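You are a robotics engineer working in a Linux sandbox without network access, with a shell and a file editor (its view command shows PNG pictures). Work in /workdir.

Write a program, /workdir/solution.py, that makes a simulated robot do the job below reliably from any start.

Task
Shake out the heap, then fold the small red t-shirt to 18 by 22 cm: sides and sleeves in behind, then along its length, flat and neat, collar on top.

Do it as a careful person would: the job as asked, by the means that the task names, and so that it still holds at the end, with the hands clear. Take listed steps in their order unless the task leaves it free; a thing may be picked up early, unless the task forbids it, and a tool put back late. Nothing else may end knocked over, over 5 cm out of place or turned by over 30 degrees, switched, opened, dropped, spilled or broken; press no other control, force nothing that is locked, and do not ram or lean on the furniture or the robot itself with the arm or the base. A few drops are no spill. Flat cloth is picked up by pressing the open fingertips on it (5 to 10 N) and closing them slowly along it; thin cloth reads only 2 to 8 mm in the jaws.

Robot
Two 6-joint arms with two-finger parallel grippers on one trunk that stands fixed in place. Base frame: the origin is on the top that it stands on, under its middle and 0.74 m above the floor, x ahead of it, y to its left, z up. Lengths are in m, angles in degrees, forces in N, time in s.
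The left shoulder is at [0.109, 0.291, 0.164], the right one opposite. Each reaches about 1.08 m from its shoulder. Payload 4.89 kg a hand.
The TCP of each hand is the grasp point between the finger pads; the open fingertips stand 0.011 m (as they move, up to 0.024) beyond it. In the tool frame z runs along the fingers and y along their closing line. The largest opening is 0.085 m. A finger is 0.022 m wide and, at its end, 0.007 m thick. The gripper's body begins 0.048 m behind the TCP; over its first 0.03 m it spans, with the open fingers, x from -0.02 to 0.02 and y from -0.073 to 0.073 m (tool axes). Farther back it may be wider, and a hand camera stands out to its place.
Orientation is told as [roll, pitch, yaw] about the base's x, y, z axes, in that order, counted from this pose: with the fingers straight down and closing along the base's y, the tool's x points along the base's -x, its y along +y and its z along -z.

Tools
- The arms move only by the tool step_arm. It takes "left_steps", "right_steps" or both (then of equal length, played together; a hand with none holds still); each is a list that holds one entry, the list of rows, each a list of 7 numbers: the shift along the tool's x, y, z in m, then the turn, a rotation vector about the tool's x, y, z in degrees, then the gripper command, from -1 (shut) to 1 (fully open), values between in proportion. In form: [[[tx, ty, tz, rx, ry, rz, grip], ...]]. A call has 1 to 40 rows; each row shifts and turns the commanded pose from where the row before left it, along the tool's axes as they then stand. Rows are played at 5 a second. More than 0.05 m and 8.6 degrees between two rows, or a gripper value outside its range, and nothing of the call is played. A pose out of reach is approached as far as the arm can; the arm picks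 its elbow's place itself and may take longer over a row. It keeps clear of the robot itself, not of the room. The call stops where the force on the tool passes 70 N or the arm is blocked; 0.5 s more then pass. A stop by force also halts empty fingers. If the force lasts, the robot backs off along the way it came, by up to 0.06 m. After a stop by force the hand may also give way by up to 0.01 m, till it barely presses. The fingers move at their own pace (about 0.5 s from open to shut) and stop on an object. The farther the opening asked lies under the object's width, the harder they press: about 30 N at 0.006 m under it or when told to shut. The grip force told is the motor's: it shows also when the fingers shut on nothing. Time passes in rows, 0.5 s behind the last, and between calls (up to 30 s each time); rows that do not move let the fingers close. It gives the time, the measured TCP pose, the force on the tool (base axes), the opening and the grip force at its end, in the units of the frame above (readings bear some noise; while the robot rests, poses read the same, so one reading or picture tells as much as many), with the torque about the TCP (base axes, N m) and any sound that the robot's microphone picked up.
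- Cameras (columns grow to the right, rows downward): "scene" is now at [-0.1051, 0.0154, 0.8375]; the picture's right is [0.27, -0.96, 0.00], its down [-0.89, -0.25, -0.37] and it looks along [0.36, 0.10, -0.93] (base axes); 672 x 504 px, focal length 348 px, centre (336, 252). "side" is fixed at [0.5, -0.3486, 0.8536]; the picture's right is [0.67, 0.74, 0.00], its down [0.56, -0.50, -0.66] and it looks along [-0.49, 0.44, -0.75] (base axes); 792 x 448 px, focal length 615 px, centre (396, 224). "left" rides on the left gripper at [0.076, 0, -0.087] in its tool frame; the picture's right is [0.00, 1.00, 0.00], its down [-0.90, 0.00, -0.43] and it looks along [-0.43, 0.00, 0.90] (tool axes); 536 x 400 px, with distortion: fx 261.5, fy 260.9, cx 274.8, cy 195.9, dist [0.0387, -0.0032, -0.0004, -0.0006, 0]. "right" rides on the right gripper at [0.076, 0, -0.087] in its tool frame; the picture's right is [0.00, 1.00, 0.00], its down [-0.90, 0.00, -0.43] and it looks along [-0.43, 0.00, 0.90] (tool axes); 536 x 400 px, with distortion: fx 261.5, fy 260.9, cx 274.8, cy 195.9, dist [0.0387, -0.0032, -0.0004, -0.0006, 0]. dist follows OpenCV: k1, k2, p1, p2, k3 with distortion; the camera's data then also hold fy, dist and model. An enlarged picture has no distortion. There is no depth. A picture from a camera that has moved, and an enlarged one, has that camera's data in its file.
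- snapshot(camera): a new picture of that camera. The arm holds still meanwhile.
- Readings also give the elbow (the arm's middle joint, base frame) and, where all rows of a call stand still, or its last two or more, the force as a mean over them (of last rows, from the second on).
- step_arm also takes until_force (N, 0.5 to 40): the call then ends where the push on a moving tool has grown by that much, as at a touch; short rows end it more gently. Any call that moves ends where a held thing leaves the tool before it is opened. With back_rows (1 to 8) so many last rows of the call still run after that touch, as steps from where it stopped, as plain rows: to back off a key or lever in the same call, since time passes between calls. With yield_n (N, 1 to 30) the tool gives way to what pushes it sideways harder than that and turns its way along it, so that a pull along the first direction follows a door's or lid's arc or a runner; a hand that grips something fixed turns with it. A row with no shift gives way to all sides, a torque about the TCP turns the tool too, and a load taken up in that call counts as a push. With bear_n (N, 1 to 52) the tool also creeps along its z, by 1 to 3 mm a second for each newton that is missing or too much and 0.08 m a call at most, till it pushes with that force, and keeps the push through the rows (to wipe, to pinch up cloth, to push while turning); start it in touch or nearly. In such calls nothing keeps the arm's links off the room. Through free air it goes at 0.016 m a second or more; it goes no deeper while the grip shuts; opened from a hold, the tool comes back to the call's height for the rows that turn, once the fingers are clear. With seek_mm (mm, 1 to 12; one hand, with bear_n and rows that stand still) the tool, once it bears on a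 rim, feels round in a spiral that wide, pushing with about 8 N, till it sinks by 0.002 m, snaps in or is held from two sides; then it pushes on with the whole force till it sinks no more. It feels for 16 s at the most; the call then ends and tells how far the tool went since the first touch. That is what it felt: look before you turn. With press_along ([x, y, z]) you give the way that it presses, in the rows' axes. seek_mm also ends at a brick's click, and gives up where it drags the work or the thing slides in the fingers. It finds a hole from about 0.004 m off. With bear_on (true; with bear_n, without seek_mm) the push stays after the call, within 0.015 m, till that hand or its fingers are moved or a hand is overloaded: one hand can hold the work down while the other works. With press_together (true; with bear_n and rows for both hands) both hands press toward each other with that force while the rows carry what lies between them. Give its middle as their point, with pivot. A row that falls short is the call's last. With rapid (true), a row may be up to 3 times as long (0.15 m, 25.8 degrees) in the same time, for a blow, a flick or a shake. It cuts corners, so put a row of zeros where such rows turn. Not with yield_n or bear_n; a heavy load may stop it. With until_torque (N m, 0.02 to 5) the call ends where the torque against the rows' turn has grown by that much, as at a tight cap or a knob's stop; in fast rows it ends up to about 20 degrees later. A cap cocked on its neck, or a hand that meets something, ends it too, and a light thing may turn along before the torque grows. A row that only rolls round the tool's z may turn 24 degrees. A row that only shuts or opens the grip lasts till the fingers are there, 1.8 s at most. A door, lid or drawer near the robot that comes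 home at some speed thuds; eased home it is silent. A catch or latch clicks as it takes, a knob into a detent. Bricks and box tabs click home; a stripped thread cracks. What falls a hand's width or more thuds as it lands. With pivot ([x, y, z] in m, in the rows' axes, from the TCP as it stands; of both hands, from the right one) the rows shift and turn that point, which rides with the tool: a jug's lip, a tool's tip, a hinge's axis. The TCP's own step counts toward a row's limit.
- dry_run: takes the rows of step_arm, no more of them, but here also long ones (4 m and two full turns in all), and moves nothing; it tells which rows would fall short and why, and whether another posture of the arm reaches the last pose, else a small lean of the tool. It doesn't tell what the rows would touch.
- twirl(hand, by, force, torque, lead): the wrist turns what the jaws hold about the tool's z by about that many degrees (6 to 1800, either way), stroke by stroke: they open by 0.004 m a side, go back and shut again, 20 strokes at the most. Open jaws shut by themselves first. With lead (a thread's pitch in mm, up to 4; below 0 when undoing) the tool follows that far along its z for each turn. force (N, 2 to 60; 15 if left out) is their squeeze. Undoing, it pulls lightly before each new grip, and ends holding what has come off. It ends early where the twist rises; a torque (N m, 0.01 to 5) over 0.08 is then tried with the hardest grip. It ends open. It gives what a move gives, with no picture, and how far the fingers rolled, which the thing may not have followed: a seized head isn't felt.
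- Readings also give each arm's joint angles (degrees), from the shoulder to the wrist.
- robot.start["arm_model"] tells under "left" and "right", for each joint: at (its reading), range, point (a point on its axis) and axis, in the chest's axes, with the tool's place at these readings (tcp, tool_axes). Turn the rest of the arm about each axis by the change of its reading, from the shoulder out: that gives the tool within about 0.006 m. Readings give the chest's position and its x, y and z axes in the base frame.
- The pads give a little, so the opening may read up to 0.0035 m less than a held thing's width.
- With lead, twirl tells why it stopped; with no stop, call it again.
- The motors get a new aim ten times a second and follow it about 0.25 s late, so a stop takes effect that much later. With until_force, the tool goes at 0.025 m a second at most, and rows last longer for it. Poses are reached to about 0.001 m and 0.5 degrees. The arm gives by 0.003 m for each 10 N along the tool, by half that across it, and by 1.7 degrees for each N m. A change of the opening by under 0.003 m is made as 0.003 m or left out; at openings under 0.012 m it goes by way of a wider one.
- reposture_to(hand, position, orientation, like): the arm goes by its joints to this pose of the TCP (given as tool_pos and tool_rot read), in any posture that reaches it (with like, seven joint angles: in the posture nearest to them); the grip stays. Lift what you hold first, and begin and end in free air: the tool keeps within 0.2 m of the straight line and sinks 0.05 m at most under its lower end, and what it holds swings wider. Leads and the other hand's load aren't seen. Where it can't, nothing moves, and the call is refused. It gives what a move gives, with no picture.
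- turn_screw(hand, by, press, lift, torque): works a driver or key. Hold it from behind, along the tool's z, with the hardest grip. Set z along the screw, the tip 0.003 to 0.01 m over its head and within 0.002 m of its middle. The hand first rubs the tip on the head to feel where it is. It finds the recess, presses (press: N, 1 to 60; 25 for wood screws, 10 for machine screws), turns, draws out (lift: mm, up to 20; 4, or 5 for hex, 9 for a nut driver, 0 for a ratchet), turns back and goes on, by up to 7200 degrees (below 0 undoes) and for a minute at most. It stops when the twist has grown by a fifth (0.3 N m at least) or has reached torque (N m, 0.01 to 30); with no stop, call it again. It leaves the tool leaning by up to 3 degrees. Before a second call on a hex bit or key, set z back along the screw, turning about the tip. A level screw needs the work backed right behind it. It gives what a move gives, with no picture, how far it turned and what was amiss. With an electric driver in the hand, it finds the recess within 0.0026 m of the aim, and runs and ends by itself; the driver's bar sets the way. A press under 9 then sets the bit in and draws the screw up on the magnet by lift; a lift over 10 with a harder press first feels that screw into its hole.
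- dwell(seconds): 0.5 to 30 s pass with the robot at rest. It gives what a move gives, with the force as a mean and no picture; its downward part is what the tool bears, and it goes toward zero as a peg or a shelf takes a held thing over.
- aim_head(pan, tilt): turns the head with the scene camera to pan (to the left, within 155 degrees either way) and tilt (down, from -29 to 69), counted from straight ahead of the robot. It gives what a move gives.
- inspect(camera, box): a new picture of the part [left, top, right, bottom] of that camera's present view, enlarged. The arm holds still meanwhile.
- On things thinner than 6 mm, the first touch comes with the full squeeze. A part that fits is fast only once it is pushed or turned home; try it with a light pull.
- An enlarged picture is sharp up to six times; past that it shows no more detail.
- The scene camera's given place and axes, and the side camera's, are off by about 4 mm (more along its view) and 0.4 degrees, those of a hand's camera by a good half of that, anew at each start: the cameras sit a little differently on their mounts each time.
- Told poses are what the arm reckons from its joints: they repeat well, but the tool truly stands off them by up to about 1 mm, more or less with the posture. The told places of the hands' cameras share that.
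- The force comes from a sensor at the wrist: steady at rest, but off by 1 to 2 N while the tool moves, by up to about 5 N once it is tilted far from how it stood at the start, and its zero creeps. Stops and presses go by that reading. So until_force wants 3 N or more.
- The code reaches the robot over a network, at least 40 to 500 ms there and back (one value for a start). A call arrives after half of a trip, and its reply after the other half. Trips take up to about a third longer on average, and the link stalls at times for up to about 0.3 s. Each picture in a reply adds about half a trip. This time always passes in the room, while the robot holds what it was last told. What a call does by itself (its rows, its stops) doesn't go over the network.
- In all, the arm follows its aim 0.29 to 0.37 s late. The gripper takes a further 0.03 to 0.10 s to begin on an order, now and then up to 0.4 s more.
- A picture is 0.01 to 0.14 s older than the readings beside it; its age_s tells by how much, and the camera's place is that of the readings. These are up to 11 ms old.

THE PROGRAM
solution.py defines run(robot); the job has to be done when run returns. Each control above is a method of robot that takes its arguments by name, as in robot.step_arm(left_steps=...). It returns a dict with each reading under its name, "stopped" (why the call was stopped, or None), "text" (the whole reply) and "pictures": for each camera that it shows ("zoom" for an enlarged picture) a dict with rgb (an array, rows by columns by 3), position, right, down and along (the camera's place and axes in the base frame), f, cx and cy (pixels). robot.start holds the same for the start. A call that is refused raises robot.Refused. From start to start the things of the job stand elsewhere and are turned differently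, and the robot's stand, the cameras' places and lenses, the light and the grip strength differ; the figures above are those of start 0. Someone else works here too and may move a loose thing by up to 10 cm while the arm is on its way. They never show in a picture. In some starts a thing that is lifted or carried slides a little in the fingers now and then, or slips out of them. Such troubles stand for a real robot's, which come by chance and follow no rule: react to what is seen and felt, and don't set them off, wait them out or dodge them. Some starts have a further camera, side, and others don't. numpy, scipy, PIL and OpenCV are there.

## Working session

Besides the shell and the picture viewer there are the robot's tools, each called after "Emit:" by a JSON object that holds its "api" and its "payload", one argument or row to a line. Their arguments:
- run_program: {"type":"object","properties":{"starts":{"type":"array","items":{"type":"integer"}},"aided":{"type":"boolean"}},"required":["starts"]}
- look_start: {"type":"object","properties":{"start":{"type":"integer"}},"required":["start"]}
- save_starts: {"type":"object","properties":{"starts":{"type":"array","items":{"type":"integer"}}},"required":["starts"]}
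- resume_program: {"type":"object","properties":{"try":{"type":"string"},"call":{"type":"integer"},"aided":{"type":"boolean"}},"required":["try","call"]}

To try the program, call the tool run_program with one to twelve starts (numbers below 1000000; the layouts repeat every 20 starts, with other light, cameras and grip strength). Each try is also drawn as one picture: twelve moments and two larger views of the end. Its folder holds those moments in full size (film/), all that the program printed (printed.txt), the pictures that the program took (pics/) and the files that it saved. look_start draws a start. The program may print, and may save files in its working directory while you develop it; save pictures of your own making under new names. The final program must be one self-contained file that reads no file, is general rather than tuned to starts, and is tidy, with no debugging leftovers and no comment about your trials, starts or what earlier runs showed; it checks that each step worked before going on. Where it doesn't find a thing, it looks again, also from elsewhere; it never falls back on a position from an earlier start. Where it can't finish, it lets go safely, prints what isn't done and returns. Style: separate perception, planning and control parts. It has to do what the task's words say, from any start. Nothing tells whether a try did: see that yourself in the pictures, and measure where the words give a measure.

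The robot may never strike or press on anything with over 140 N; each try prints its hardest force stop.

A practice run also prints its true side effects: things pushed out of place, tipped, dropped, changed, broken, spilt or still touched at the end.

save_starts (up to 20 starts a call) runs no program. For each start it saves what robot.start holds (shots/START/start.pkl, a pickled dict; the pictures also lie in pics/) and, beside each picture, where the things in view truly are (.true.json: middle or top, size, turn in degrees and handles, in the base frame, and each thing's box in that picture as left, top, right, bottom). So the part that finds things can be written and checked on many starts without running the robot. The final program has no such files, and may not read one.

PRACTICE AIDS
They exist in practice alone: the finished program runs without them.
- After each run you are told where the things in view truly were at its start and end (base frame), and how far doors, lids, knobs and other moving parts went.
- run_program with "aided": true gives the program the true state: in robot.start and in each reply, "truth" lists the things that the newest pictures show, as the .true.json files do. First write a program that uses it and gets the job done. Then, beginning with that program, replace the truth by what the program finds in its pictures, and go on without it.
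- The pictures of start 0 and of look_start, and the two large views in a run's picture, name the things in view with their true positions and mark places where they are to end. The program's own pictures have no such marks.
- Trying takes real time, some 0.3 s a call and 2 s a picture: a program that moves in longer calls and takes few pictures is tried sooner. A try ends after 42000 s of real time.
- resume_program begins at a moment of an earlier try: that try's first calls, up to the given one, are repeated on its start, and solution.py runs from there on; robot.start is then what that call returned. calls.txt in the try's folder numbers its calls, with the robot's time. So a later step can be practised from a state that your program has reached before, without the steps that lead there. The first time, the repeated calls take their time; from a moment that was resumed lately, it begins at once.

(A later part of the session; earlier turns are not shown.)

```bash
cd /workdir; cat src/p2b.py
```

```text
# --------------------------------------------------------------------------
# Planning: where to grip
# --------------------------------------------------------------------------

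# closing: the heading of the jaws' line; goal: where the hand is to bring this place, if that is planned;
# tilt: how the jaws' line rises along its heading.
Grip = namedtuple("Grip", "place closing goal tilt", defaults=[None, 0.0])
Fold = namedtuple("Fold", "grips line inward opening sweep")

LIFT_OPENING = 0.04
SIDE_OPENING, SIDE_SWEEP = 0.034, 0.028
LENGTH_OPENING, LENGTH_SWEEP = 0.04, 0.06
# At the thick shoulders the jaws are tilted, so that the outer finger reaches the table and stops the edge.
SHOULDER_INSET, SHOULDER_TILT, SHOULDER_REST = 0.014, 0.12, 0.02
# A fold's edge comes to lie this far inside the line that the hands swing over.
SIDE_ROLL, LENGTH_ROLL = 0.0035, 0.016
# Where the tip of a flat sleeve lies: up from the hem, and out from the middle.
SLEEVE_ALONG, SLEEVE_OUT = 0.32, 0.242


def hung_by(places, last_held):
    """How far places lie from the line that the cloth last hung from."""
    if last_held is None:
        return np.zeros(len(places))
    return np.abs((places - last_held[0]) @ across(unit(last_held[1] - last_held[0])))


def corner_grips(outline, last_held, depth):
    """Pairs of grips at corners, best first.

    What hung low is one of the shirt's true ends. So a good pair is far apart, takes in such a corner,
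    and leaves out the first of the places last held, which has been in use for longer.
    """
    def promise(pair):
        places = np.array([corner.place for corner in pair])
        stale = last_held is not None and np.linalg.norm(places - last_held[0], axis=1).min() < 0.07
        return np.linalg.norm(places[0] - places[1]) + 1.5 * hung_by(places, last_held).max() - 0.3 * stale

    pairs = sorted(itertools.combinations(outline.corners(), 2), key=promise, reverse=True)
    return [[Grip(corner.place - (0.015 + depth) * corner.outward, heading(across(corner.outward)))
             for corner in pair] for pair in pairs]


def hem_grips(outline, hem, depth):
    grips = []
    for side in (1, -1):
        left = side * (outline.edge(hem, side * hem.left, hem.place(0.025, 0)) - 0.012 - depth)
        low = -outline.edge(hem, -hem.along, hem.place(0, left - side * 0.006))
        grips.append(Grip(hem.place(low + 0.014 + depth, left), heading(hem.along)))
    return grips


def drawn_in(place, inward, room):
    """A place moved onto the cloth as far as the jaws need to clear the wall and the things."""
    for shift in np.arange(0, 0.03, 0.002):
        jaw = np.r_[place + (shift - 0.04) * inward, 0.08]
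        if room.thing_gap(jaw[None])[0] > 0.034 and jaw[0] < room.far - 0.046:
            break
    return place + shift * inward


def sleeve_strokes(outline, body, room, closing):
    """Places on both sleeves' ends, each with a goal toward where it lies when the sleeve is flat."""
    grips = []
    for side in (1, -1):
        sleeve, out = sleeve_end(outline, body, side), side * body.left
        place = sleeve.place - 0.02 * unit(sleeve.outward + out)
        along, left = body.measure(sleeve.place)
        goal = (place + np.clip(SLEEVE_ALONG - along, -0.015, 0.015) * body.along
                + np.clip(SLEEVE_OUT - side * left, 0, 0.03) * out)
        grips.append(Grip(place, closing, np.r_[drawn_in(goal, -out, room), 0]))
    return grips


def side_reach(outline, body, side):
    """How far the trunk of the shirt reaches out to one side."""
    return np.median([outline.edge(body, side * body.left, body.place(along, 0))
                      for along in np.linspace(0.04, 0.34, 7)])


def make_fold(places, rests, line, inward, opening, sweep, tilt=0.0):
    """The fold that lays grips at these places down beyond a line, at these heights.

    The pinch gathers some cloth, so the flap is that much shorter than the way to the line.
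    """
    goals = [np.r_[place + (2 * (line - place) @ inward - opening / 2) * inward, rest]
             for place, rest in zip(places, rests)]
    grips = [Grip(place, heading(inward), goal, tilt) for place, goal in zip(places, goals)]
    return Fold(grips, line, inward, opening, sweep)


def side_fold(side, outline, body, room, depth):
    """Fold one side in by its sleeve's end and its corner of the hem."""
    out = side * body.left
    other = side_reach(outline, body, -side)
    other_is_in = other < 0.12
    half = FOLDED_WIDTH - other if other_is_in else FOLDED_WIDTH / 2
    sleeve = sleeve_end(outline, body, side)
    edge = outline.edge(body, out, body.place(0.025, 0))
    low = -outline.edge(body, -body.along, body.place(0, side * (edge - 0.025)))
    places = (sleeve.place - (0.014 + depth) * unit(sleeve.outward + out),
              body.place(low + 0.016 + depth, side * (edge - 0.01 - depth)))
    return make_fold([drawn_in(place, -out, room) for place in places], (0.018 if other_is_in else 0.012, 0.011),
                     body.place(0, side * (half + SIDE_ROLL)), -out, SIDE_OPENING, SIDE_SWEEP)


def length_fold(outline, body, room, depth):
    """Fold the shoulders, taken on both sides of the collar, over onto the hem."""
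    middle = (side_reach(outline, body, 1) - side_reach(outline, body, -1)) / 2
    places = []
    for side in (1, -1):
        top = outline.edge(body, body.along, body.place(0, middle + side * 0.063))
        places.append(body.place(top - SHOULDER_INSET - depth / 2, middle + side * 0.068))
    low = np.percentile(body.measure(outline.ring)[0], 5)
    line = body.place(low + FOLDED_LENGTH + LENGTH_ROLL, 0)
    return make_fold(places, [SHOULDER_REST] * 2, line, -body.along, LENGTH_OPENING, LENGTH_SWEEP, SHOULDER_TILT)


# --------------------------------------------------------------------------
# Planning: moves with the cloth
# --------------------------------------------------------------------------

PARK = np.array([[0.45, 0.41, 0.22], [0.45, -0.30, 0.22]])
HANG = np.array([0.40, 0.05, 0.52])
HOVER = 0.09
SWEEP_ROWS = 5
HEM_SPAN, SHIRT_LENGTH = 0.32, 0.41
LEAN = np.array([0.0, 0.0, 0.0, 0.4, 0.4, 0.06])
ROAM = np.array([0.06, 0.06, 0.03, 0.4, 0.4, 0.3])
LAY_START, LAY_END, LAY_REST, LAY_SWEEP = 0.33, -0.16, 0.007, 0.045


def first_possible(plan, options):
    """The plan for the first of the options that the arms can carry out."""
    for option in options:
        try:
            return plan(option)
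        except Setback:
            continue
    raise Setback("the arms cannot reach where they have to")


def raised(state, height):
    return state + np.r_[0, 0, height, 0, 0, 0]


def bar_angle(state):
    """How far the line from the right hand to the left is turned from the base's y."""
    return wrap(heading(state[0, :2] - state[1, :2]) - math.pi / 2)


def hand_span(state):
    return np.linalg.norm(state[0, :2] - state[1, :2])


def bar_pose(state, middle, angle):
    """Upright hands as far apart as now and turned along with the line between them."""
    half = hand_span(state) / 2 * np.array([-math.sin(angle), math.cos(angle), 0])
    pose = np.zeros((2, 6))
    pose[:, :3] = middle + half, middle - half
    pose[:, 5] = state[:, 5] + angle - bar_angle(state)
    return pose


def bar_path(state, stations, step):
    """A path of both hands through stations (x, y, z, angle), keeping their span."""
    marks = [np.r_[state[:, :3].mean(0), bar_angle(state)]]
    for station in stations:
        change = station - marks[-1]
        rows = max((np.linalg.norm(change[:3]) + abs(change[3]) * hand_span(state) / 2) / step,
                   abs(change[3]) / 0.11, 1)
        marks.extend(np.linspace(marks[-1], station, math.ceil(rows) + 1)[1:])
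    path = np.array([bar_pose(state, mark[:3], mark[3]) for mark in marks])
    fading = np.clip(1 - np.arange(len(path)) / 6, 0, 1)[:, None, None]
    return path + fading * (state - path[0])


def held_from_start(path, give):
    give = np.broadcast_to(give, path.shape).copy()
    give[0] = 0
    return give


def travel_path(state, goal, room):
    """A clear path for empty hands, which first rise off the table."""
    lifted = state.copy()
    lifted[:, 2] = np.maximum(state[:, 2], 0.08)
    first = join([state, lifted], 0.025)
    path = np.concatenate([first, join([lifted, raised(goal, 0.03), goal], 0.04)[1:]])
    give = held_from_start(path, ROAM)
    give[:len(first), :, :3] = 0
    give[-1] = 0
    return relax(path, give, room)


def park_pose(state, room):
    pose = np.column_stack([PARK, np.zeros((2, 2)), state[:, 5].clip(-1.6, 1.6)])
    return relax(pose[None], ROAM, room)[0]


def set_down_path(state, holding, room):
    """Lower hanging cloth onto the middle of the table, and cloth that is held low where it is."""
    goal = park_pose(state, room) if state[:, 2].max() > 0.25 else state.copy()
    goal[holding] = state[holding]
    if state[:, 2].max() > 0.25:
        goal[holding, :2] += HANG[:2] - [0.05, 0] - state[holding, :2].mean(0)
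    goal[holding, 2] = np.minimum(state[holding, 2], 0.04)
    path = join([state, goal], 0.03)
    return relax(path, held_from_start(path, ROAM), room)


def plan_pinch(grips, carry, room):
    """Choose hands and turns for two grips. Gives the path from hovering over them to the end of the carrying.

    carry maps the pinching pose and the grips, left hand first, to the path that begins there.
    """
    options = []
    for pair, flips in itertools.product((grips, grips[::-1]), itertools.product((0, math.pi), repeat=2)):
        pinch = np.array([[*grip.place, 0, grip.tilt * math.cos(flip), 0, wrap(grip.closing - math.pi / 2 + flip)]
                          for grip, flip in zip(pair, flips)])
        if abs(bar_angle(pinch)) > 2.1:
            continue
        wish = np.concatenate([[raised(pinch, HOVER), raised(pinch, HOVER / 2)], carry(pinch, pair)])
        give = np.broadcast_to(LEAN, wish.shape).copy()
        give[2, :, 3:] = 0, 0.15, 0.05
        try:
            path = relax(wish, give, room)
        except Setback:
            continue
        bends = ((path - wish) ** 2).sum((1, 2))
        if np.abs(path[2, :, 4]).max() < 0.55 and np.abs(path - wish)[:, :, 5].max() < 0.25:
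            options.append((2 * bends[2] + bends.mean() + 0.01 * np.abs(path[:, :, 5]).mean(), path))
    if not options:
        raise Setback("the hands cannot reach the places to pinch")
    return np.delete(min(options, key=lambda option: option[0])[1], 1, axis=0)


def with_sweep(path, way, length):
    """The path with last rows in which the opened fingers go on and wipe out the pleat that they held."""
    shifts = np.linspace(0, length, SWEEP_ROWS + 1)[1:, None, None] * np.r_[way, 0, 0, 0, 0]
    return np.concatenate([path, path[-1] + shifts])


def lift_path(pinch):
    start = np.r_[pinch[:, :2].mean(0), 0.05, bar_angle(pinch)]
    return bar_path(pinch, [start, np.r_[HANG, 0]], 0.04)


def stretch_path(state, span):
    half = (span - hand_span(state)) / 2 * np.r_[unit(state[0, :3] - state[1, :3]), 0, 0, 0]
    return join([state, state + [half, -half]], 0.005)


def shake_path(state):
    """Quick strokes up and down, with the cloth just short of taut."""
    eased = stretch_path(state, hand_span(state) - 0.008)[-1]
    return np.array([raised(eased, 0.05 * way) for way in (0, 1, 1, -1, -1, 1, 1, -1, -1, 0)])


def lay_wish(state, start, end, angle, length, sweep):
    """Let the cloth's lowest edge touch the table at the start, then draw it out to the hands' end."""
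    way = unit(end - start)
    first, last = np.r_[start - 0.01 * way, length + 0.04, angle], np.r_[end - 0.03 * way, 0.03, angle]
    return with_sweep(bar_path(state, [first, last, np.r_[end, LAY_REST, angle]], 0.035), way, sweep)


def lengthwise_lays(state, angles, length, room):
    """Ways to lay hanging cloth from left to right, the longest run first."""
    x = min(room.far - 0.32, 0.36)
    start = LAY_START + min(length - SHIRT_LENGTH, 0)
    return [lay_wish(state, np.array([x, start - cut]), np.array([x, LAY_END]), angle, length, LAY_SWEEP)
            for cut in (0, 0.03, 0.06) for angle in angles]


def crosswise_lays(state, length, room):
    """Ways to lay hanging cloth away from the robot, the longest run first."""
    end = np.array([min(room.far - 0.14, 0.53), 0.04])
    length = np.clip(length, 0.27, 0.33)
    return [lay_wish(state, end - [length + 0.03 - cut, 0], end, 0, length - cut, 0) for cut in (0, 0.04, 0.08)]


def lay_path(wish, room):
    give = held_from_start(wish, LEAN)
    give[1:, :, :2] = 0.004
    return relax(wish, give, room)


def hem_lay_angle(pinch, hem, turn_over):
    """The turn of the hands' line with which a shirt taken by its hem is laid on the other face, or the same."""
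    ahead = -across(unit(pinch[0, :2] - pinch[1, :2]))
    return math.copysign(math.pi / 2, hem.along @ ahead) * (-1 if turn_over else 1)


def hem_carry(pinch, hem, turn_over, room):
    """The lift by the hem, with a sketch of the laying that is to follow."""
    lift = lift_path(pinch)
    taut = stretch_path(lift[-1], HEM_SPAN)[-1]
    lay = lengthwise_lays(taut, [hem_lay_angle(pinch, hem, turn_over)], SHIRT_LENGTH, room)[0]
    return np.concatenate([lift, lay[2::2]])


def stroke_path(pinch, grips):
    end = pinch.copy()
    end[:, :3] = [grip.goal for grip in grips]
    return join([pinch, pinch, end], 0.008)


def fold_path(pinch, grips, fold):
    """Arches that carry both grips over a fold's line: slack as they rise, round as they come down."""
    goals = np.array([grip.goal for grip in grips])
    gathered = fold.opening / 2
    flap = (goals[:, :2] - fold.line) @ fold.inward
    path = []
    for share in np.linspace(0, 1, math.ceil(max(math.pi * flap.max() / 0.028, 10)) + 1):
        pose, begun = pinch.copy(), min(1, 4 * share)
        ahead = max(2 * share, 1 - math.cos(math.pi * share))
        pose[:, :2] += (gathered * begun + flap * ahead)[:, None] * fold.inward
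        pose[:, 2] = 0.85 * flap * math.sin(math.pi * share) + goals[:, 2] * begun
        pose[:, 3] *= 1 - share
        path.append(pose)
    return with_sweep(np.array(path), fold.inward, fold.sweep)


def plan_fold(fold, room):
    return plan_pinch(fold.grips, lambda pinch, grips: fold_path(pinch, grips, fold), room)
```

```bash
cd /workdir; cat src/p2a.py src/p3.py; cat dev/v16.py dev/log.py dev/tap.py dev/dbg.py dev/mk.sh
```

```text
# --------------------------------------------------------------------------
# Planning: the arms' shape and clear paths
# --------------------------------------------------------------------------

SHOULDERS = np.array([[0.06, 0.42, 0.164], [0.06, -0.42, 0.164]])
UPPER_ARM, FOREARM, WRIST_OFFSET, WRIST_LINK, HAND_LENGTH = 0.425, 0.392, 0.134, 0.1, 0.242
FINGERTIP = 0.0247
TOOL_DOWN = np.diag([-1.0, 1.0, -1.0])
LINKS = ("base", "shoulder", "upper arm", "elbow", "forearm", "wrist 1", "wrist 2",
         "hand", "camera", "jaws", "fingers")
RADII = np.array([0.06, 0.06, 0.05, 0.058, 0.04, 0.04, 0.04, 0.04, 0.022, 0.025, 0.013])
BERTHS = np.array([0.02, 0.034, 0.024, 0.055, 0.02, 0.024, 0.017, 0.012, 0.004, 0.004, 0.004])
ELBOW_BULGE = 0.07
MAST = (np.array([[0.0, 0.0, 0.0], [0.0, 0.0, 0.08], [0.0, 0.0, 0.08]]),
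        np.array([[0.0, 0.0, 0.06], [0.06, 0.0, 0.08], [-0.13, 0.0, 0.85]]),
        np.array([0.055, 0.032, 0.035]))


def tool_axes(states):
    """Rotation matrices of the tool for hand states of any leading shape."""
    turns = Rotation.from_euler("xyz", states.reshape(-1, 6)[:, 3:]).as_matrix()
    return (turns @ TOOL_DOWN).reshape(states.shape[:-1] + (3, 3))


def arm_shapes(states):
    """Link capsules (starts, ends) and joint slack for states shaped (..., 2, 6), elbows up."""
    side = np.array([1.0, -1.0])
    axes = tool_axes(states)
    x, y, z = axes[..., 0], axes[..., 1], axes[..., 2]
    tcp = states[..., :3] - FINGERTIP * z
    wrist = tcp - HAND_LENGTH * z
    away = wrist - SHOULDERS
    radius = np.hypot(away[..., 0], away[..., 1])
    swing = (np.arctan2(away[..., 1], away[..., 0])
             + side * np.arcsin(np.minimum(WRIST_OFFSET / radius, 0.99)))
    forward = np.stack([np.cos(swing), np.sin(swing), np.zeros_like(swing)], -1)
    rightward = np.cross(forward, UP)
    inward = side[:, None] * rightward
    link = np.cross(rightward, z)
    bend = np.linalg.norm(link, axis=-1)
    link = unit(link)
    knuckle = wrist - WRIST_LINK * link
    out, rise = ((knuckle - SHOULDERS) * forward).sum(-1), knuckle[..., 2] - SHOULDERS[:, 2]
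    reach = np.hypot(out, rise)
    cosine = (UPPER_ARM ** 2 + reach ** 2 - FOREARM ** 2) / (2 * UPPER_ARM * reach)
    lift = (np.arctan2(out, rise) - np.arccos(np.clip(cosine, -1, 1)))[..., None]
    elbow = SHOULDERS + UPPER_ARM * (np.sin(lift) * forward + np.cos(lift) * UP)
    fore = knuckle - 0.127 * inward
    roll = states[..., 5] - swing
    roll = roll + wrap(np.arctan2(-(y * link).sum(-1), -(x * link).sum(-1)) - roll)
    shoulder = np.broadcast_to(SHOULDERS, elbow.shape)
    ends = [(shoulder - 0.16 * UP, shoulder + 0.02 * UP),
            (shoulder + 0.038 * inward, shoulder + 0.158 * inward),
            (shoulder + 0.138 * inward, elbow + 0.138 * inward),
            (elbow + 0.007 * inward, elbow + 0.147 * inward),
            (elbow + 0.007 * inward, fore),
            (fore - 0.02 * inward, fore + 0.12 * inward),
            (knuckle - 0.01 * link, knuckle + 0.11 * link),
            (wrist - 0.02 * z, tcp - 0.09 * z),
            (tcp + 0.03 * x - 0.11 * z, tcp + 0.076 * x - 0.095 * z),
            (tcp - 0.04 * y - 0.06 * z, tcp + 0.04 * y - 0.06 * z),
            (tcp - 0.06 * z, tcp + 0.01 * z)]
    slack = np.stack([radius - 0.2, reach - 0.15, 0.785 - reach, 0.2 * (bend - 0.5),
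                      0.1 * (2.85 - np.abs(roll))], -1)
    return np.stack([a for a, _ in ends], -2), np.stack([b for _, b in ends], -2), slack


def robot_capsules(states):
    starts, ends, _ = arm_shapes(states)
    return [capsule for arm in (0, 1) for capsule in zip(starts[arm], ends[arm], RADII)]


def capsule_gaps(first, second):
    """Gaps between each capsule of one set (starts, ends, radii) and each of another."""
    p, q = first[0][..., :, None, :], second[0][..., None, :, :]
    d, e = first[1][..., :, None, :] - p, second[1][..., None, :, :] - q
    r = p - q
    dd, ee, de, dr, er = (np.einsum("...i,...i", u, v) for u, v in ((d, d), (e, e), (d, e), (d, r), (e, r)))
    s = np.clip((de * er - dr * ee) / np.maximum(dd * ee - de * de, 1e-12), 0, 1)
    t = np.clip((de * s + er) / ee, 0, 1)
    s = np.clip((de * t - dr) / dd, 0, 1)
    between = r + d * s[..., None] - e * t[..., None]
    return np.sqrt(np.einsum("...i,...i", between, between)) - first[2][:, None] - second[2]


def clearances(states, room):
    """For states shaped (n, 2, 6), every spare distance (n, m); all are positive in a safe pose."""
    starts, ends, slack = arm_shapes(states)

    def links(first, last=None, arm=slice(None)):
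        part = slice(LINKS.index(first), last and LINKS.index(last) + 1)
        return starts[:, arm, part], ends[:, arm, part], RADII[part]

    tips = np.stack([starts, ends], -1)[:, :, 1:]
    bulge = np.where(np.array(LINKS) == "elbow", ELBOW_BULGE, RADII + 0.008)[1:, None]
    low_starts, low_ends, low_radii = links("wrist 1")
    low, low_radii = np.stack([low_starts, low_ends], 2), low_radii + [0.025, 0.025, 0, 0, 0, 0]
    parts = [slack,
             capsule_gaps(links("base", "upper arm"), links("wrist 1")).min(-2) - 0.058,
             capsule_gaps(links("upper arm"), MAST).min(-1) - 0.025,
             (capsule_gaps(links("shoulder", arm=0), links("shoulder", arm=1)) - BERTHS[1:]).min(-1) - BERTHS[1:],
             room.far - 0.008 - tips[..., 0, :] - bulge,
             tips[..., 1, :] - bulge - room.right - 0.004,
             room.thing_gap(low) - low_radii - 0.004,
             low[..., :-1, 2] - low_radii[:-1] - 0.012]
    return np.concatenate([part.reshape(len(states), -1) for part in parts], 1)


def relax(path, give, room, spare=0.004):
    """Bend a path smoothly, each figure by about its give (0: fixed), till the arms are clear."""
    count = len(path)
    give = np.broadcast_to(give, path.shape).reshape(count, 12)
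    loose = np.flatnonzero(give.ravel() > 0)
    scale = give.max(0)
    columns = np.flatnonzero(scale > 0)
    steps = np.diff(np.eye(count), axis=0)
    smooth = np.kron(12 * steps.T @ steps, np.diag(1 / np.where(scale > 0, scale, 1) ** 2))
    spring = smooth[np.ix_(loose, loose)] + np.diag(1 / give.ravel()[loose] ** 2)
    nudges = 1e-3 * np.eye(12)[columns].reshape(-1, 1, 2, 6)
    # A tight pose that the arms are in already only has to be left.
    given = np.minimum(clearances(path[:1], room) - spare, 0) * (not give[0].any())
    wanted = spare + given * np.clip(1.2 - np.arange(count) / 5, 0, 1)[:, None]
    change = np.zeros(path.size)
    for pull_back in [0.15] * 8 + [0.0] * 14:
        bent = path + change.reshape(path.shape)
        now = clearances(bent, room)
        if (now - wanted).min() > -0.004:
            return bent
        rows, kinds = np.nonzero(now - wanted < 0.012)
        tight, place = np.unique(rows, return_inverse=True)
        nudged = clearances((bent[tight] + nudges).reshape(-1, 2, 6), room).reshape(len(columns), len(tight), -1)
        slopes = np.zeros((len(rows), path.size))
        np.put_along_axis(slopes, 12 * rows[:, None] + columns, (nudged - now[tight])[:, place, kinds].T / 1e-3, 1)
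        slopes, gaps = slopes[:, loose] / 0.001, (now - wanted)[rows, kinds] / 0.001
        step = np.zeros(len(loose))
        for _ in range(4):
            bears = gaps + slopes @ step < 0.05
            step = np.linalg.solve(slopes[bears].T @ slopes[bears] + spring,
                                   -slopes[bears].T @ gaps[bears] - pull_back * spring @ change[loose])
        change[loose] += step / max(1.0, 2 * np.abs(step / give.ravel()[loose]).max())
    raise Setback("no clear path for the arms")


def join(waypoints, step, turn=0.12):
    """A path through waypoints whose rows shift and turn no more than asked."""
    path = [waypoints[0]]
    for start, end in zip(waypoints, waypoints[1:]):
        change = end - start
        angles = Rotation.from_matrix(tool_axes(start).transpose(0, 2, 1) @ tool_axes(end)).magnitude()
        angles = np.maximum(angles, np.abs(change[:, 5]))
        rows = max((np.linalg.norm(change[:, :3], axis=1) + FINGERTIP * angles).max() / step, angles.max() / turn, 1)
        path.extend(np.linspace(start, end, math.ceil(rows - 1e-6) + 1)[1:])

# --------------------------------------------------------------------------
# Control
# --------------------------------------------------------------------------

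OPEN_WIDTH, FIRM_HOLD = 0.085, 0.0012
COMPLIANCE = np.array([0.00015, 0.00015, 0.0003])


class Arms:
    """Plays paths on the robot and keeps track of where the hands were told to be."""

    def __init__(self, robot):
        self.robot = robot
        self.state = np.zeros((2, 6))
        self.opening = OPEN_WIDTH
        self.read(robot.start)

    def read(self, reply):
        """Take in a reply's readings. Gives how far the hands are from where they were sent."""
        self.widths = np.array([reply[hand + "_grip_width"] for hand in HANDS])
        self.holding = (self.widths > 0.0005) & (self.opening == 0)
        forces = np.array([reply[hand + "_contact_force"] for hand in HANDS])
        poses = np.array([[*reply[hand + "_tool_pos"], *np.radians(reply[hand + "_tool_rot"])] for hand in HANDS])
        poses[:, :3] += FINGERTIP * tool_axes(poses)[:, :, 2] - COMPLIANCE * forces
        off = np.column_stack([poses[:, :3] - self.state[:, :3], wrap(poses[:, 3:] - self.state[:, 3:])])
        # The told orientation is truer than a reading under load, unless the hand was stopped.
        off[np.abs(off[:, 3:]).max(1) < 0.025, 3:] = 0
        self.state = self.state + off
        return np.linalg.norm(off[:, :3], axis=1).max()

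    def steps(self, poses, openings):
        """The rows of step_arm for both hands: shifts and turns along the tool's own axes."""
        poses = np.concatenate([self.state[None], poses])
        axes = tool_axes(poses)
        tcp = poses[..., :3] - FINGERTIP * axes[..., 2]
        steps = {}
        for arm, hand in enumerate(HANDS):
            back = axes[:-1, arm].transpose(0, 2, 1)
            shifts = np.einsum("nij,nj->ni", back, np.diff(tcp[:, arm], axis=0))
            turns = Rotation.from_matrix(back @ axes[1:, arm]).as_rotvec(degrees=True)
            grips = np.clip(2 * openings / OPEN_WIDTH - 1, -1, 1)
            steps[hand + "_steps"] = [np.column_stack([shifts, turns, grips]).tolist()]
        return steps

    def play(self, path, openings=None, **options):
        """Move along a path, to its end or to a touch that was asked for."""
        openings = np.broadcast_to(self.opening if openings is None else openings, len(path))
        share = 3 if options.get("rapid") else 1
        rows, state = [], self.state
        for goal, opening in zip(path, openings):
            rows += [(pose, opening) for pose in join([state, goal], 0.049 * share, 0.144 * share)[1:]]
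            state = goal
        for first in range(0, len(rows), 40):
            poses, gaps = map(np.array, zip(*rows[first:first + 40]))
            try:
                reply = self.robot.step_arm(**self.steps(poses, gaps), **options)
            except self.robot.Refused as refusal:
                raise Setback(f"a move was refused: {refusal}") from refusal
            self.state, self.opening = poses[-1], gaps[-1]
            missed, stop = self.read(reply), reply["stopped"]
            if stop and "until_force" in options and "as much as was asked" in stop:
                return
            if stop:
                raise (Slip if "left the tool" in stop else Setback)(stop)
            if missed > 0.03:
                raise Setback("a hand fell short of its path")

    def carry(self, path, **options):
        """Play a path with cloth in both hands."""
        self.play(path, **options)
        if not self.holding.all():
            raise Slip("the cloth has left a hand")

    def row_of(self, path):
        """The row of a path that the hands are nearest to."""
        return np.linalg.norm(path[..., :3] - self.state[:, :3], axis=-1).sum(1).argmin()

    def play_on(self, path):
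        """Play what is left of a path, even if the cloth slips out meanwhile."""
        for _ in range(len(HANDS) + 1):
            with contextlib.suppress(Slip):
                return self.play(path[self.row_of(path):])

    def travel(self, goal, room, opening=None):
        self.play(travel_path(self.state, goal, room)[1:], opening)

    def touch(self, pose, thickness):
        """Set the fingertips down on cloth about this thick."""
        self.play(join([self.state, raised(pose, thickness + 0.01)], 0.03)[1:])
        self.play(join([self.state, raised(pose, -0.004)], 0.005)[1:], until_force=4)

    def pinch(self):
        """Press the open fingertips on the cloth and close them slowly. Tells whether both got a firm hold."""
        openings = np.r_[self.opening, np.linspace(self.opening, 0, 5)]
        self.play([self.state] * len(openings), openings, bear_n=6)
        return self.widths.min() > FIRM_HOLD

    def stroke(self, path):
        """Slide the touching fingertips along a path, pressing lightly."""
        self.play(self.state + (path - path[0]) * [1, 1, 0, 0, 0, 0], bear_n=4)

    def release(self, opening):
        self.play([self.state] * 2, opening)

    def sweep_off(self, sweep, opening):
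        self.release(0.016)
        self.play(sweep, opening)


class Cameras:
    """The head's camera and those on the hands."""

    AIMS = ((0, 58), (0, 68), (25, 62), (-25, 62))

    def __init__(self, robot):
        self.robot = robot
        self.aim = self.whole = None

    def snapshot(self, camera):
        return self.robot.snapshot(camera=camera)["pictures"][camera]

    def turn_head(self, aim):
        if aim != self.aim:
            self.robot.aim_head(pan=aim[0], tilt=aim[1])
            self.aim, self.whole = aim, self.snapshot("scene")

    def enlarged(self, points):
        """A new, enlarged picture of the head's camera that takes in these points."""
        self.turn_head(self.AIMS[0])
        pixels = project(self.whole, points)
        size = self.whole["rgb"].shape[1::-1]
        box = np.r_[pixels.min(0).clip(0, size), pixels.max(0).clip(0, size)].round().astype(int)
        return self.robot.inspect(camera="scene", box=box.tolist())["pictures"]["zoom"]

    def search(self, read):
        """What read makes of the first whole picture that suits it, looking one way after another."""
        for aim in self.AIMS:
            self.aim = None
            self.turn_head(aim)
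            try:
                return read(self.whole)
            except Setback as setback:
                last = setback
        raise last

    def find_shirt(self, room):
        """The outline of the shirt on the table, and the picture that shows it."""
        def read(picture):
            return shirt_on_table(picture, room), picture

        try:
            return read(self.enlarged([[x, y, 0] for x in (0.03, room.far) for y in (-0.28, 0.36)]))
        except Setback:
            return self.search(read)

def variant(i):
    global SHOULDER_INSET, LENGTH_OPENING, SHOULDER_TILT, SHOULDER_REST, MOST_LIFTS
    a, b, c, d, e = (.014, .04, 0, .02), (.012, .04, .12, .02), (.010, .036, .14, .02), (.015, .036, .08, .016), (.014, .04, .08, .015)
    V = (a, b, c, d, e, b, a, c, d, e, b, a)[(i or 0) % 12]
    print("variant", i, V)
    SHOULDER_INSET, LENGTH_OPENING, SHOULDER_TILT, SHOULDER_REST = V
    MOST_LIFTS = 5
_wrap("creased_share", lambda r, *a: round(float(r), 4))
_check = Job.check_packet
def check_packet(s, body):
    try:
        _check(s, body)
    except Setback as e:
        print("CHECK FAILED", e)
    c = s.outline.centre
    s.cameras.enlarged([[*(c + [a, b]), 0] for a in (-.15, .15) for b in (-.17, .17)])
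Job.check_packet = check_packet
_carry_over = Job.carry_over
def carry_over(s, fold):
    if fold.sweep < 0.05: return _carry_over(s, fold)
    play = s.arms.play
    def seen(*a, **k):
        play(*a, **k)
        if s.arms.opening < 0.035: [s.cameras.snapshot(h) for h in HANDS]
    s.arms.play = seen
    try: _carry_over(s, fold)
    finally: del s.arms.play
Job.carry_over = carry_over

# dev: logging around the real functions
def _wrap(name, show):
    f = globals()[name]
    def g(*a, **k):
        t = time.process_time(); r = f(*a, **k); print(name, show(r, *a), "cpu %.1f" % (time.process_time() - t)); return r
    globals()[name] = g
_wrap("cloth_shift", lambda r, *a: (r[0].round(4).tolist(), round(float(r[1]), 3)))
_wrap("plan_pinch", lambda r, *a: (r[1, :, :2].round(4).tolist(), np.degrees(r[1, :, 3:]).round().tolist(), "end", r[-min(6, len(r)), :, :3].round(3).tolist(), r[-1, :, :2].round(3).tolist(), "lean", np.degrees(np.abs(r[:, :, 3:5]).max()).round()))
_wrap("lay_path", lambda r, w, *a: (r[-6, :, :3].round(3).tolist(), np.degrees(r[-6, :, 3:]).round().tolist(), "ymax", w[:, :, 1].mean(1).max().round(3), "lean", np.degrees(np.abs(r[:, :, 3:5]).max()).round()))
_wrap("hanging_length", lambda r, p, st: (round(r, 3), "span", hand_span(st).round(3)))
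_wrap("front_seam", lambda r, *a: round(float(r), 4))
_wrap("packet_size", lambda r, *a: np.round(r, 4).tolist())
_Shirt = Shirt
class Shirt(_Shirt):
    def __init__(s, o, pic, al):
        _Shirt.__init__(s, o, pic, al)
        print("shirt", "hem" * int(s.hem_is_spread), "open" * int(s.is_open), "down" * int(s.is_face_down), "smooth" * int(s.is_smooth), s.body.origin.round(3), s.body.along.round(3),
              "len %.3f area %.4f" % (s.body.measure(o.ring)[0].max(), o.area), [np.round(s.body.measure(sleeve_end(o, s.body, k).place), 3).tolist() for k in (1, -1)])
_look_for = Job.look_for
def look_for(s, ring, body, tol):
    try:
        return _look_for(s, ring, body, tol)
    finally:
        b, m = s.outline.match(np.column_stack(body.measure(np.vstack([ring, ring[:1]]))), body.along)
        E = lambda k: [round(1000 * s.outline.edge(b, k * b.left, b.place(a, 0))) for a in (0.03, 0.1, 0.17, 0.25, 0.33) if a < b.measure(s.outline.ring)[0].max() - 0.02]
        print("look_for misfit %.4f" % m, "moved", np.round(body.measure(b.origin), 3), "turn %.1f" % math.degrees(heading(b.along) - heading(body.along)), "edges", E(1), E(-1), "along", np.percentile(b.measure(s.outline.ring)[0], [0, 5, 95, 100]).round(3))
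Job.look_for = look_for
_run = run
def run(robot):
    i = IDS.get(tuple(robot.start["left_tool_pos"]))
    if "variant" in globals(): variant(i)
    _run(Tap(robot))

import time
class Tap:
    """dev: logs every call"""
    def __init__(s, robot):
        s.r = robot; s.start = robot.start; s.Refused = robot.Refused; s.T = None; s.n = 0
        s.note(robot.start)
    def note(s, r):
        for t in r.get("truth", []) or []:
            if "shirt" in t["name"]:
                s.T = t
                print("   TRUTH", {k: v for k, v in t.items() if k not in ("name", "box")})
    def __getattr__(s, name):
        def call(**kw):
            t = time.time()
            r = getattr(s.r, name)(**kw)
            s.n += 1
            o = {k: v for k, v in kw.items() if not k.endswith("_steps")}
            n = len(kw["left_steps"][0]) if "left_steps" in kw else ""
            print("#%d" % s.n, name, n, o, "real %.0f" % (time.time() - t), "clock", r.get("clock"), r.get("stopped") or "")
            if name == "step_arm":
                for h in HANDS:
                    print("     ", h[0], r[h + "_tool_pos"], r[h + "_tool_rot"], "F", r[h + "_contact_force"], "w", r[h + "_grip_width"], r[h + "_grip_force"])
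                extra = [l for l in r["text"].split("\n") if not l.startswith(("left_", "right_", "clock", "chest", "head", "left joints", "right joints", "stopped"))]
                if extra: print("      TEXT", extra)
            elif kw.get("camera") == "scene":
                s.note(r)
            return r
        return call


def cnames():
    L=LINKS; n=[]
    n+=[f"{h} slack {k}" for h in "LR" for k in ("radius","near","reach","bend","roll")]
    n+=[f"{h} self {k}" for h in "LR" for k in L[5:]]
    n+=[f"{h} mast {k}" for h in "LR" for k in L[2:]]
    n+=[f"arm-arm L {k}" for k in L[1:]]
    n+=[f"{h} far {k} {e}" for h in "LR" for k in L[1:] for e in (0,1)]
    n+=[f"{h} rightwall {k} {e}" for h in "LR" for k in L[1:] for e in (0,1)]
    n+=[f"{h} thing {k} {e}" for h in "LR" for e in (0,1) for k in L[5:]]
    n+=[f"{h} table {k} {e}" for h in "LR" for e in (0,1) for k in L[5:-1]]
    return n
_relax=relax; _cl=clearances; _last=[None]
def clearances(states, room):
    c=_cl(states, room)
    if len(c)==_last[0]: _last.append((states,c))
    return c
def relax(path, give, room, **k):
    _last[:]=[len(path)]
    try: return _relax(path, give, room, **k)
    except Setback:
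        for tag,(s,c) in (("first",_last[1]),("last",_last[-1])):
            r,k=np.unravel_index(c.argmin(),c.shape)
            print("  DBG",tag,"row",r,"of",len(path),cnames()[k],round(c[r,k],3),s[r,:,:3].round(3).tolist(),np.degrees(s[r,:,3:]).round().tolist())
        raise
#!/bin/bash
# mk.sh "starts face0" "starts face1" [pattern]
export OMP_NUM_THREADS=1; P=${3:-'Trying\|Setback\|folded\|FAILED\|Not done'}
(cd /tmp/m0; rm -f log.txt; FACE=0 python3 /workdir/dev/mock1.py $1; grep "$P" log.txt) > /tmp/o0 2>&1 &
(cd /tmp/m1; rm -f log.txt; FACE=1 python3 /workdir/dev/mock1.py $2; grep "$P" log.txt) > /tmp/o1 2>&1; wait; cat /tmp/o0 /tmp/o1 | cut -c1-260
```

```bash
cd /workdir; ls runs/018_start23 runs/018_start23/* | head -40; grep -n "Trying\|plan_pinch\|cloth_shift\|variant" runs/018_start23/log.txt | cut -c1-330; cat dev/pz.py dev/pw.py dev/pinches.py dev/finals.py; df -h /workdir | tail -1
```

```text
runs/018_start23/calls.txt
runs/018_start23/film.png
runs/018_start23/log.txt
runs/018_start23/printed.txt
runs/018_start23/solution.py

runs/018_start23:
calls.txt
film.png
log.txt
printed.txt
solution.py
1:variant 23 (0.014, 0.04, 0, 0.02)
9:plan_pinch ([[0.1772, 0.1523], [0.2858, -0.0356]], [[0.0, 0.0, 88.0], [0.0, 0.0, -56.0]], 'end', [[0.32, 0.16, 0.352], [0.36, -0.054, 0.352]], [[0.4, 0.159], [0.4, -0.059]], 'lean', np.float64(0.0)) cpu 0.0
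15:cloth_shift ([0.007, 0.003], 0.95) cpu 0.0
55:plan_pinch ([[0.2718, 0.1621], [0.2774, -0.1327]], [[0.0, -0.0, 91.0], [0.0, 0.0, 91.0]], 'end', [[0.5, -0.056, 0.096], [0.18, -0.056, 0.096]], [[0.5, -0.205], [0.18, -0.205]], 'lean', np.float64(17.0)) cpu 0.3
61:cloth_shift ([0.009, 0.001], 0.98) cpu 0.0
112:plan_pinch ([[0.1848, -0.188], [0.4808, -0.1926]], [[0.0, 1.0, -1.0], [0.0, 12.0, 175.0]], 'end', [[0.5, -0.056, 0.096], [0.18, -0.056, 0.096]], [[0.5, -0.205], [0.18, -0.205]], 'lean', np.float64(35.0)) cpu 1.6
118:cloth_shift ([0.01, 0.004], 0.961) cpu 0.0
158:plan_pinch ([[0.1038, 0.1192], [0.5121, 0.1248]], [[0.0, 0.0, -87.0], [0.0, 0.0, -87.0]], 'end', [[0.104, 0.119, 0.0], [0.512, 0.125, 0.0]], [[0.097, 0.109], [0.541, 0.133]], 'lean', np.float64(0.0)) cpu 0.0
164:cloth_shift ([0.007, -0.004], 0.904) cpu 0.0
180:plan_pinch ([[0.0935, 0.1066], [0.195, -0.182]], [[0.0, 0.0, -86.0], [0.0, -6.0, -86.0]], 'end', [[0.352, 0.124, 0.012], [0.29, -0.176, 0.011]], [[0.38, 0.126], [0.318, -0.174]], 'lean', np.float64(21.0)) cpu 0.1
181:plan_pinch ([[0.5441, 0.1202], [0.4939, -0.1686]], [[0.0, 0.0, -86.0], [0.0, 0.0, -86.0]], 'end', [[0.311, 0.105, 0.012], [0.399, -0.175, 0.011]], [[0.283, 0.103], [0.371, -0.177]], 'lean', np.float64(0.0)) cpu 0.0
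182:plan_pinch ([[0.0935, 0.1066], [0.195, -0.182]], [[0.0, 0.0, -86.0], [0.0, -6.0, -86.0]], 'end', [[0.352, 0.124, 0.012], [0.29, -0.176, 0.011]], [[0.38, 0.126], [0.318, -0.174]], 'lean', np.float64(21.0)) cpu 0.1
188:cloth_shift ([0.01, 0.003], 0.95) cpu 0.0
215:plan_pinch ([[0.5348, 0.1166], [0.4846, -0.1716]], [[0.0, 0.0, -87.0], [0.0, 0.0, -87.0]], 'end', [[0.323, 0.106, 0.018], [0.402, -0.176, 0.011]], [[0.295, 0.104], [0.374, -0.177]], 'lean', np.float64(0.0)) cpu 0.0
221:cloth_shift ([0.008, 0.004], 0.956) cpu 0.0
256:plan_pinch ([[0.2662, 0.2235], [0.4028, 0.2108]], [[0.0, -2.0, 2.0], [0.0, 7.0, 2.0]], 'end', [[0.28, -0.133, 0.02], [0.415, -0.109, 0.02]], [[0.283, -0.193], [0.418, -0.169]], 'lean', np.float64(10.0)) cpu 0.9
262:cloth_shift ([0.008, 0.001], 0.959) cpu 0.0
277:Trying again: a hand has pinched too little cloth
291:plan_pinch ([[0.2674, 0.2243], [0.4039, 0.215]], [[0.0, -2.0, 2.0], [0.0, 8.0, 2.0]], 'end', [[0.281, -0.108, 0.02], [0.416, -0.088, 0.02]], [[0.283, -0.168], [0.419, -0.148]], 'lean', np.float64(10.0)) cpu 0.9
297:cloth_shift ([0.008, 0.001], 0.974) cpu 0.0
312:Trying again: a hand has pinched too little cloth
326:plan_pinch ([[0.2676, 0.2289], [0.4041, 0.2203]], [[0.0, -1.0, 2.0], [0.0, 8.0, 3.0]], 'end', [[0.282, -0.101, 0.02], [0.417, -0.081, 0.02]], [[0.284, -0.161], [0.42, -0.141]], 'lean', np.float64(10.0)) cpu 0.7
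332:cloth_shift ([0.008, 0.001], 0.971) cpu 0.0
import sys,glob,re,ast
for d in sorted(glob.glob(f'/workdir/runs/{sys.argv[1]}_start*'),key=lambda d:int(d.split('start')[-1])):
    L=open(d+'/log.txt').read().split('\n'); out=[]
    g=lambda t:(ast.literal_eval(re.findall(r'\[.*?\]',t)[0])[2],ast.literal_eval(re.findall(r'\[.*?\]',t)[2])[2],float(t.split(' w ')[1].split()[0]))
    for k,l in enumerate(L):
        if "'bear_n'" in l and l.startswith('#'):
            j=max(j for j in range(k) if L[j].startswith('      l '))
            out.append(' '.join('z%4.1f>%4.1f F%2.0f>%2.0f w%.1f,'%(1000*g(L[j+a])[0]-24.7,1000*g(L[k+1+a])[0]-24.7,g(L[j+a])[1],g(L[k+1+a])[1],1000*g(L[k+1+a])[2]) for a in (0,1)))
    print('%2s'%d.split('start')[-1],' | '.join(out[-int(sys.argv[2]):]))
import sys,glob,re,ast
for run in sys.argv[1].split(','):
  for d in sorted(glob.glob(f'/workdir/runs/{run}_start*'),key=lambda d:int(d.split('start')[-1])):
    L=open(d+'/log.txt').read().split('\n'); out=[]
    S=[k for k,l in enumerate(L) if re.match(r'#\d+ step_arm',l)]
    w=lambda t:tuple(map(float,t.split(' w ')[1].split()))
    ck=lambda k:float(L[k].split('clock ')[1].split()[0])
    for n,k in enumerate(S):
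        if "'bear_n': 6" in L[k]:
            out.append('%4.1fs '%(ck(k)-ck(S[n-1]))+' '.join('%.1f(%2.0f)>%4.1f'%(1000*w(L[k+a])[0],w(L[k+a])[1],1000*w(L[S[n+1]+a])[0]) for a in (1,2)))
    print(run,'%2s'%d.split('start')[-1],' | '.join(out[-int(sys.argv[2]):]))
import sys,glob,re,ast; sys.path.insert(0,'/workdir/dev')
exec(open('/workdir/dev/S.py').read())
import util
# pinches.py run starts idx cols : hand-camera top views with the fingers' landing spots and the width read
ims=[]
for s in sys.argv[2].split(','):
    d=f'/workdir/runs/{sys.argv[1]}_start{s}'; L=open(d+'/log.txt').read().split('\n'); F={h:sorted(glob.glob(d+f'/pics/*{h}.png'))[1:] for h in HANDS}; n=-1; hits=[]
    for k,l in enumerate(L):
        if "snapshot  {'camera': 'left'}" in l: n+=1
        if "'bear_n'" in l and l.startswith('#'):
            g=lambda t:(ast.literal_eval(re.findall(r'\[.*?\]',t)[0]),ast.literal_eval(re.findall(r'\[.*?\]',t)[1]),float(t.split(' w ')[1].split()[0]))
            j=max(j for j in range(k) if L[j].startswith('      l '))
            hits.append((n,[g(L[j+a]) for a in (0,1)],[g(L[k+1+a])[2] for a in (0,1)]))
    for i in (range(len(hits)) if sys.argv[3]=='all' else map(int,sys.argv[3].split(','))):
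        n,pre,w=hits[i]
        for a,h in enumerate(HANDS):
            pos,rot,op=pre[a]; st=np.r_[pos,np.radians(rot)]; ax=tool_axes(st); tip=st[:3]+FINGERTIP*ax[:,2]; c=0.0005
            g=Grid(tip[:2]-0.05,tip[:2]+0.05-c/2,c); im=g.draw(util.load(F[h][n][:-4]))[...,::-1].copy()
            for sg in (1,-1):
                q=np.array([tip+sg*(op/2+u)*ax[:,1]+v*ax[:,0] for u,v in ((0,-.011),(0,.011),(.007,.011),(.007,-.011))])[:,:2]
                cv2.polylines(im,[((q-g.low)/c)[:,::-1].round().astype(np.int32)],True,(255,255,0),1)
            im=im[::-1,::-1].copy(); cv2.putText(im,f'{s}:{i}{h[0]} {1000*w[a]:.1f}',(3,16),0,0.55,(0,255,0) if w[a]>0.0012 else (0,255,255),2); ims.append(im)
cv2.imwrite('/workdir/dev/v.jpg',util.grid(ims,int(sys.argv[4]),(200,200)),[1,90])
import sys,glob,ast,re; sys.path.insert(0,'/workdir/dev')
from S import *; import util
ims=[]
for run in sys.argv[1].split(','):
  for d in sorted(glob.glob(f'/workdir/runs/{run}_start*'),key=lambda d:int(d.split('start')[-1])):
    fs=sorted(glob.glob(d+'/pics/*zoom.png'),key=lambda f:int(f.split('/')[-1].split('_')[0]))
    try: L=open(d+'/log.txt').read()
    except: L=open(d+'/printed.txt').read()
    if 'packet' not in L and 'folded to' not in L: continue
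    p=util.load(fs[-1][:-4])
    try: o=red_outline(p,Grid((0,-0.5),(0.7,0.5),0.002))
    except Setback: continue
    c=o.centre; res=float(sys.argv[3]) if len(sys.argv)>3 else 0.001
    g=Grid(c-[0.13,0.15],c+[0.13-res/2,0.15-res/2],res,origin=(0,0,0.02))
    im=g.draw(p)[::-1,::-1,::-1].copy()
    im=np.clip(im*(200/np.percentile(im[...,2][im[...,2]>1.8*im[...,1].astype(float)],95)),0,255).astype(np.uint8)
    cv2.putText(im,d.split('/')[-1].replace('_start','/'),(3,16),0,0.55,(255,255,255),2); ims.append(im)
cv2.imwrite('/workdir/dev/v.jpg',util.grid(ims,int(sys.argv[2])),[1,92])
/dev/vda        252G  1.9G   80G   3% /
```

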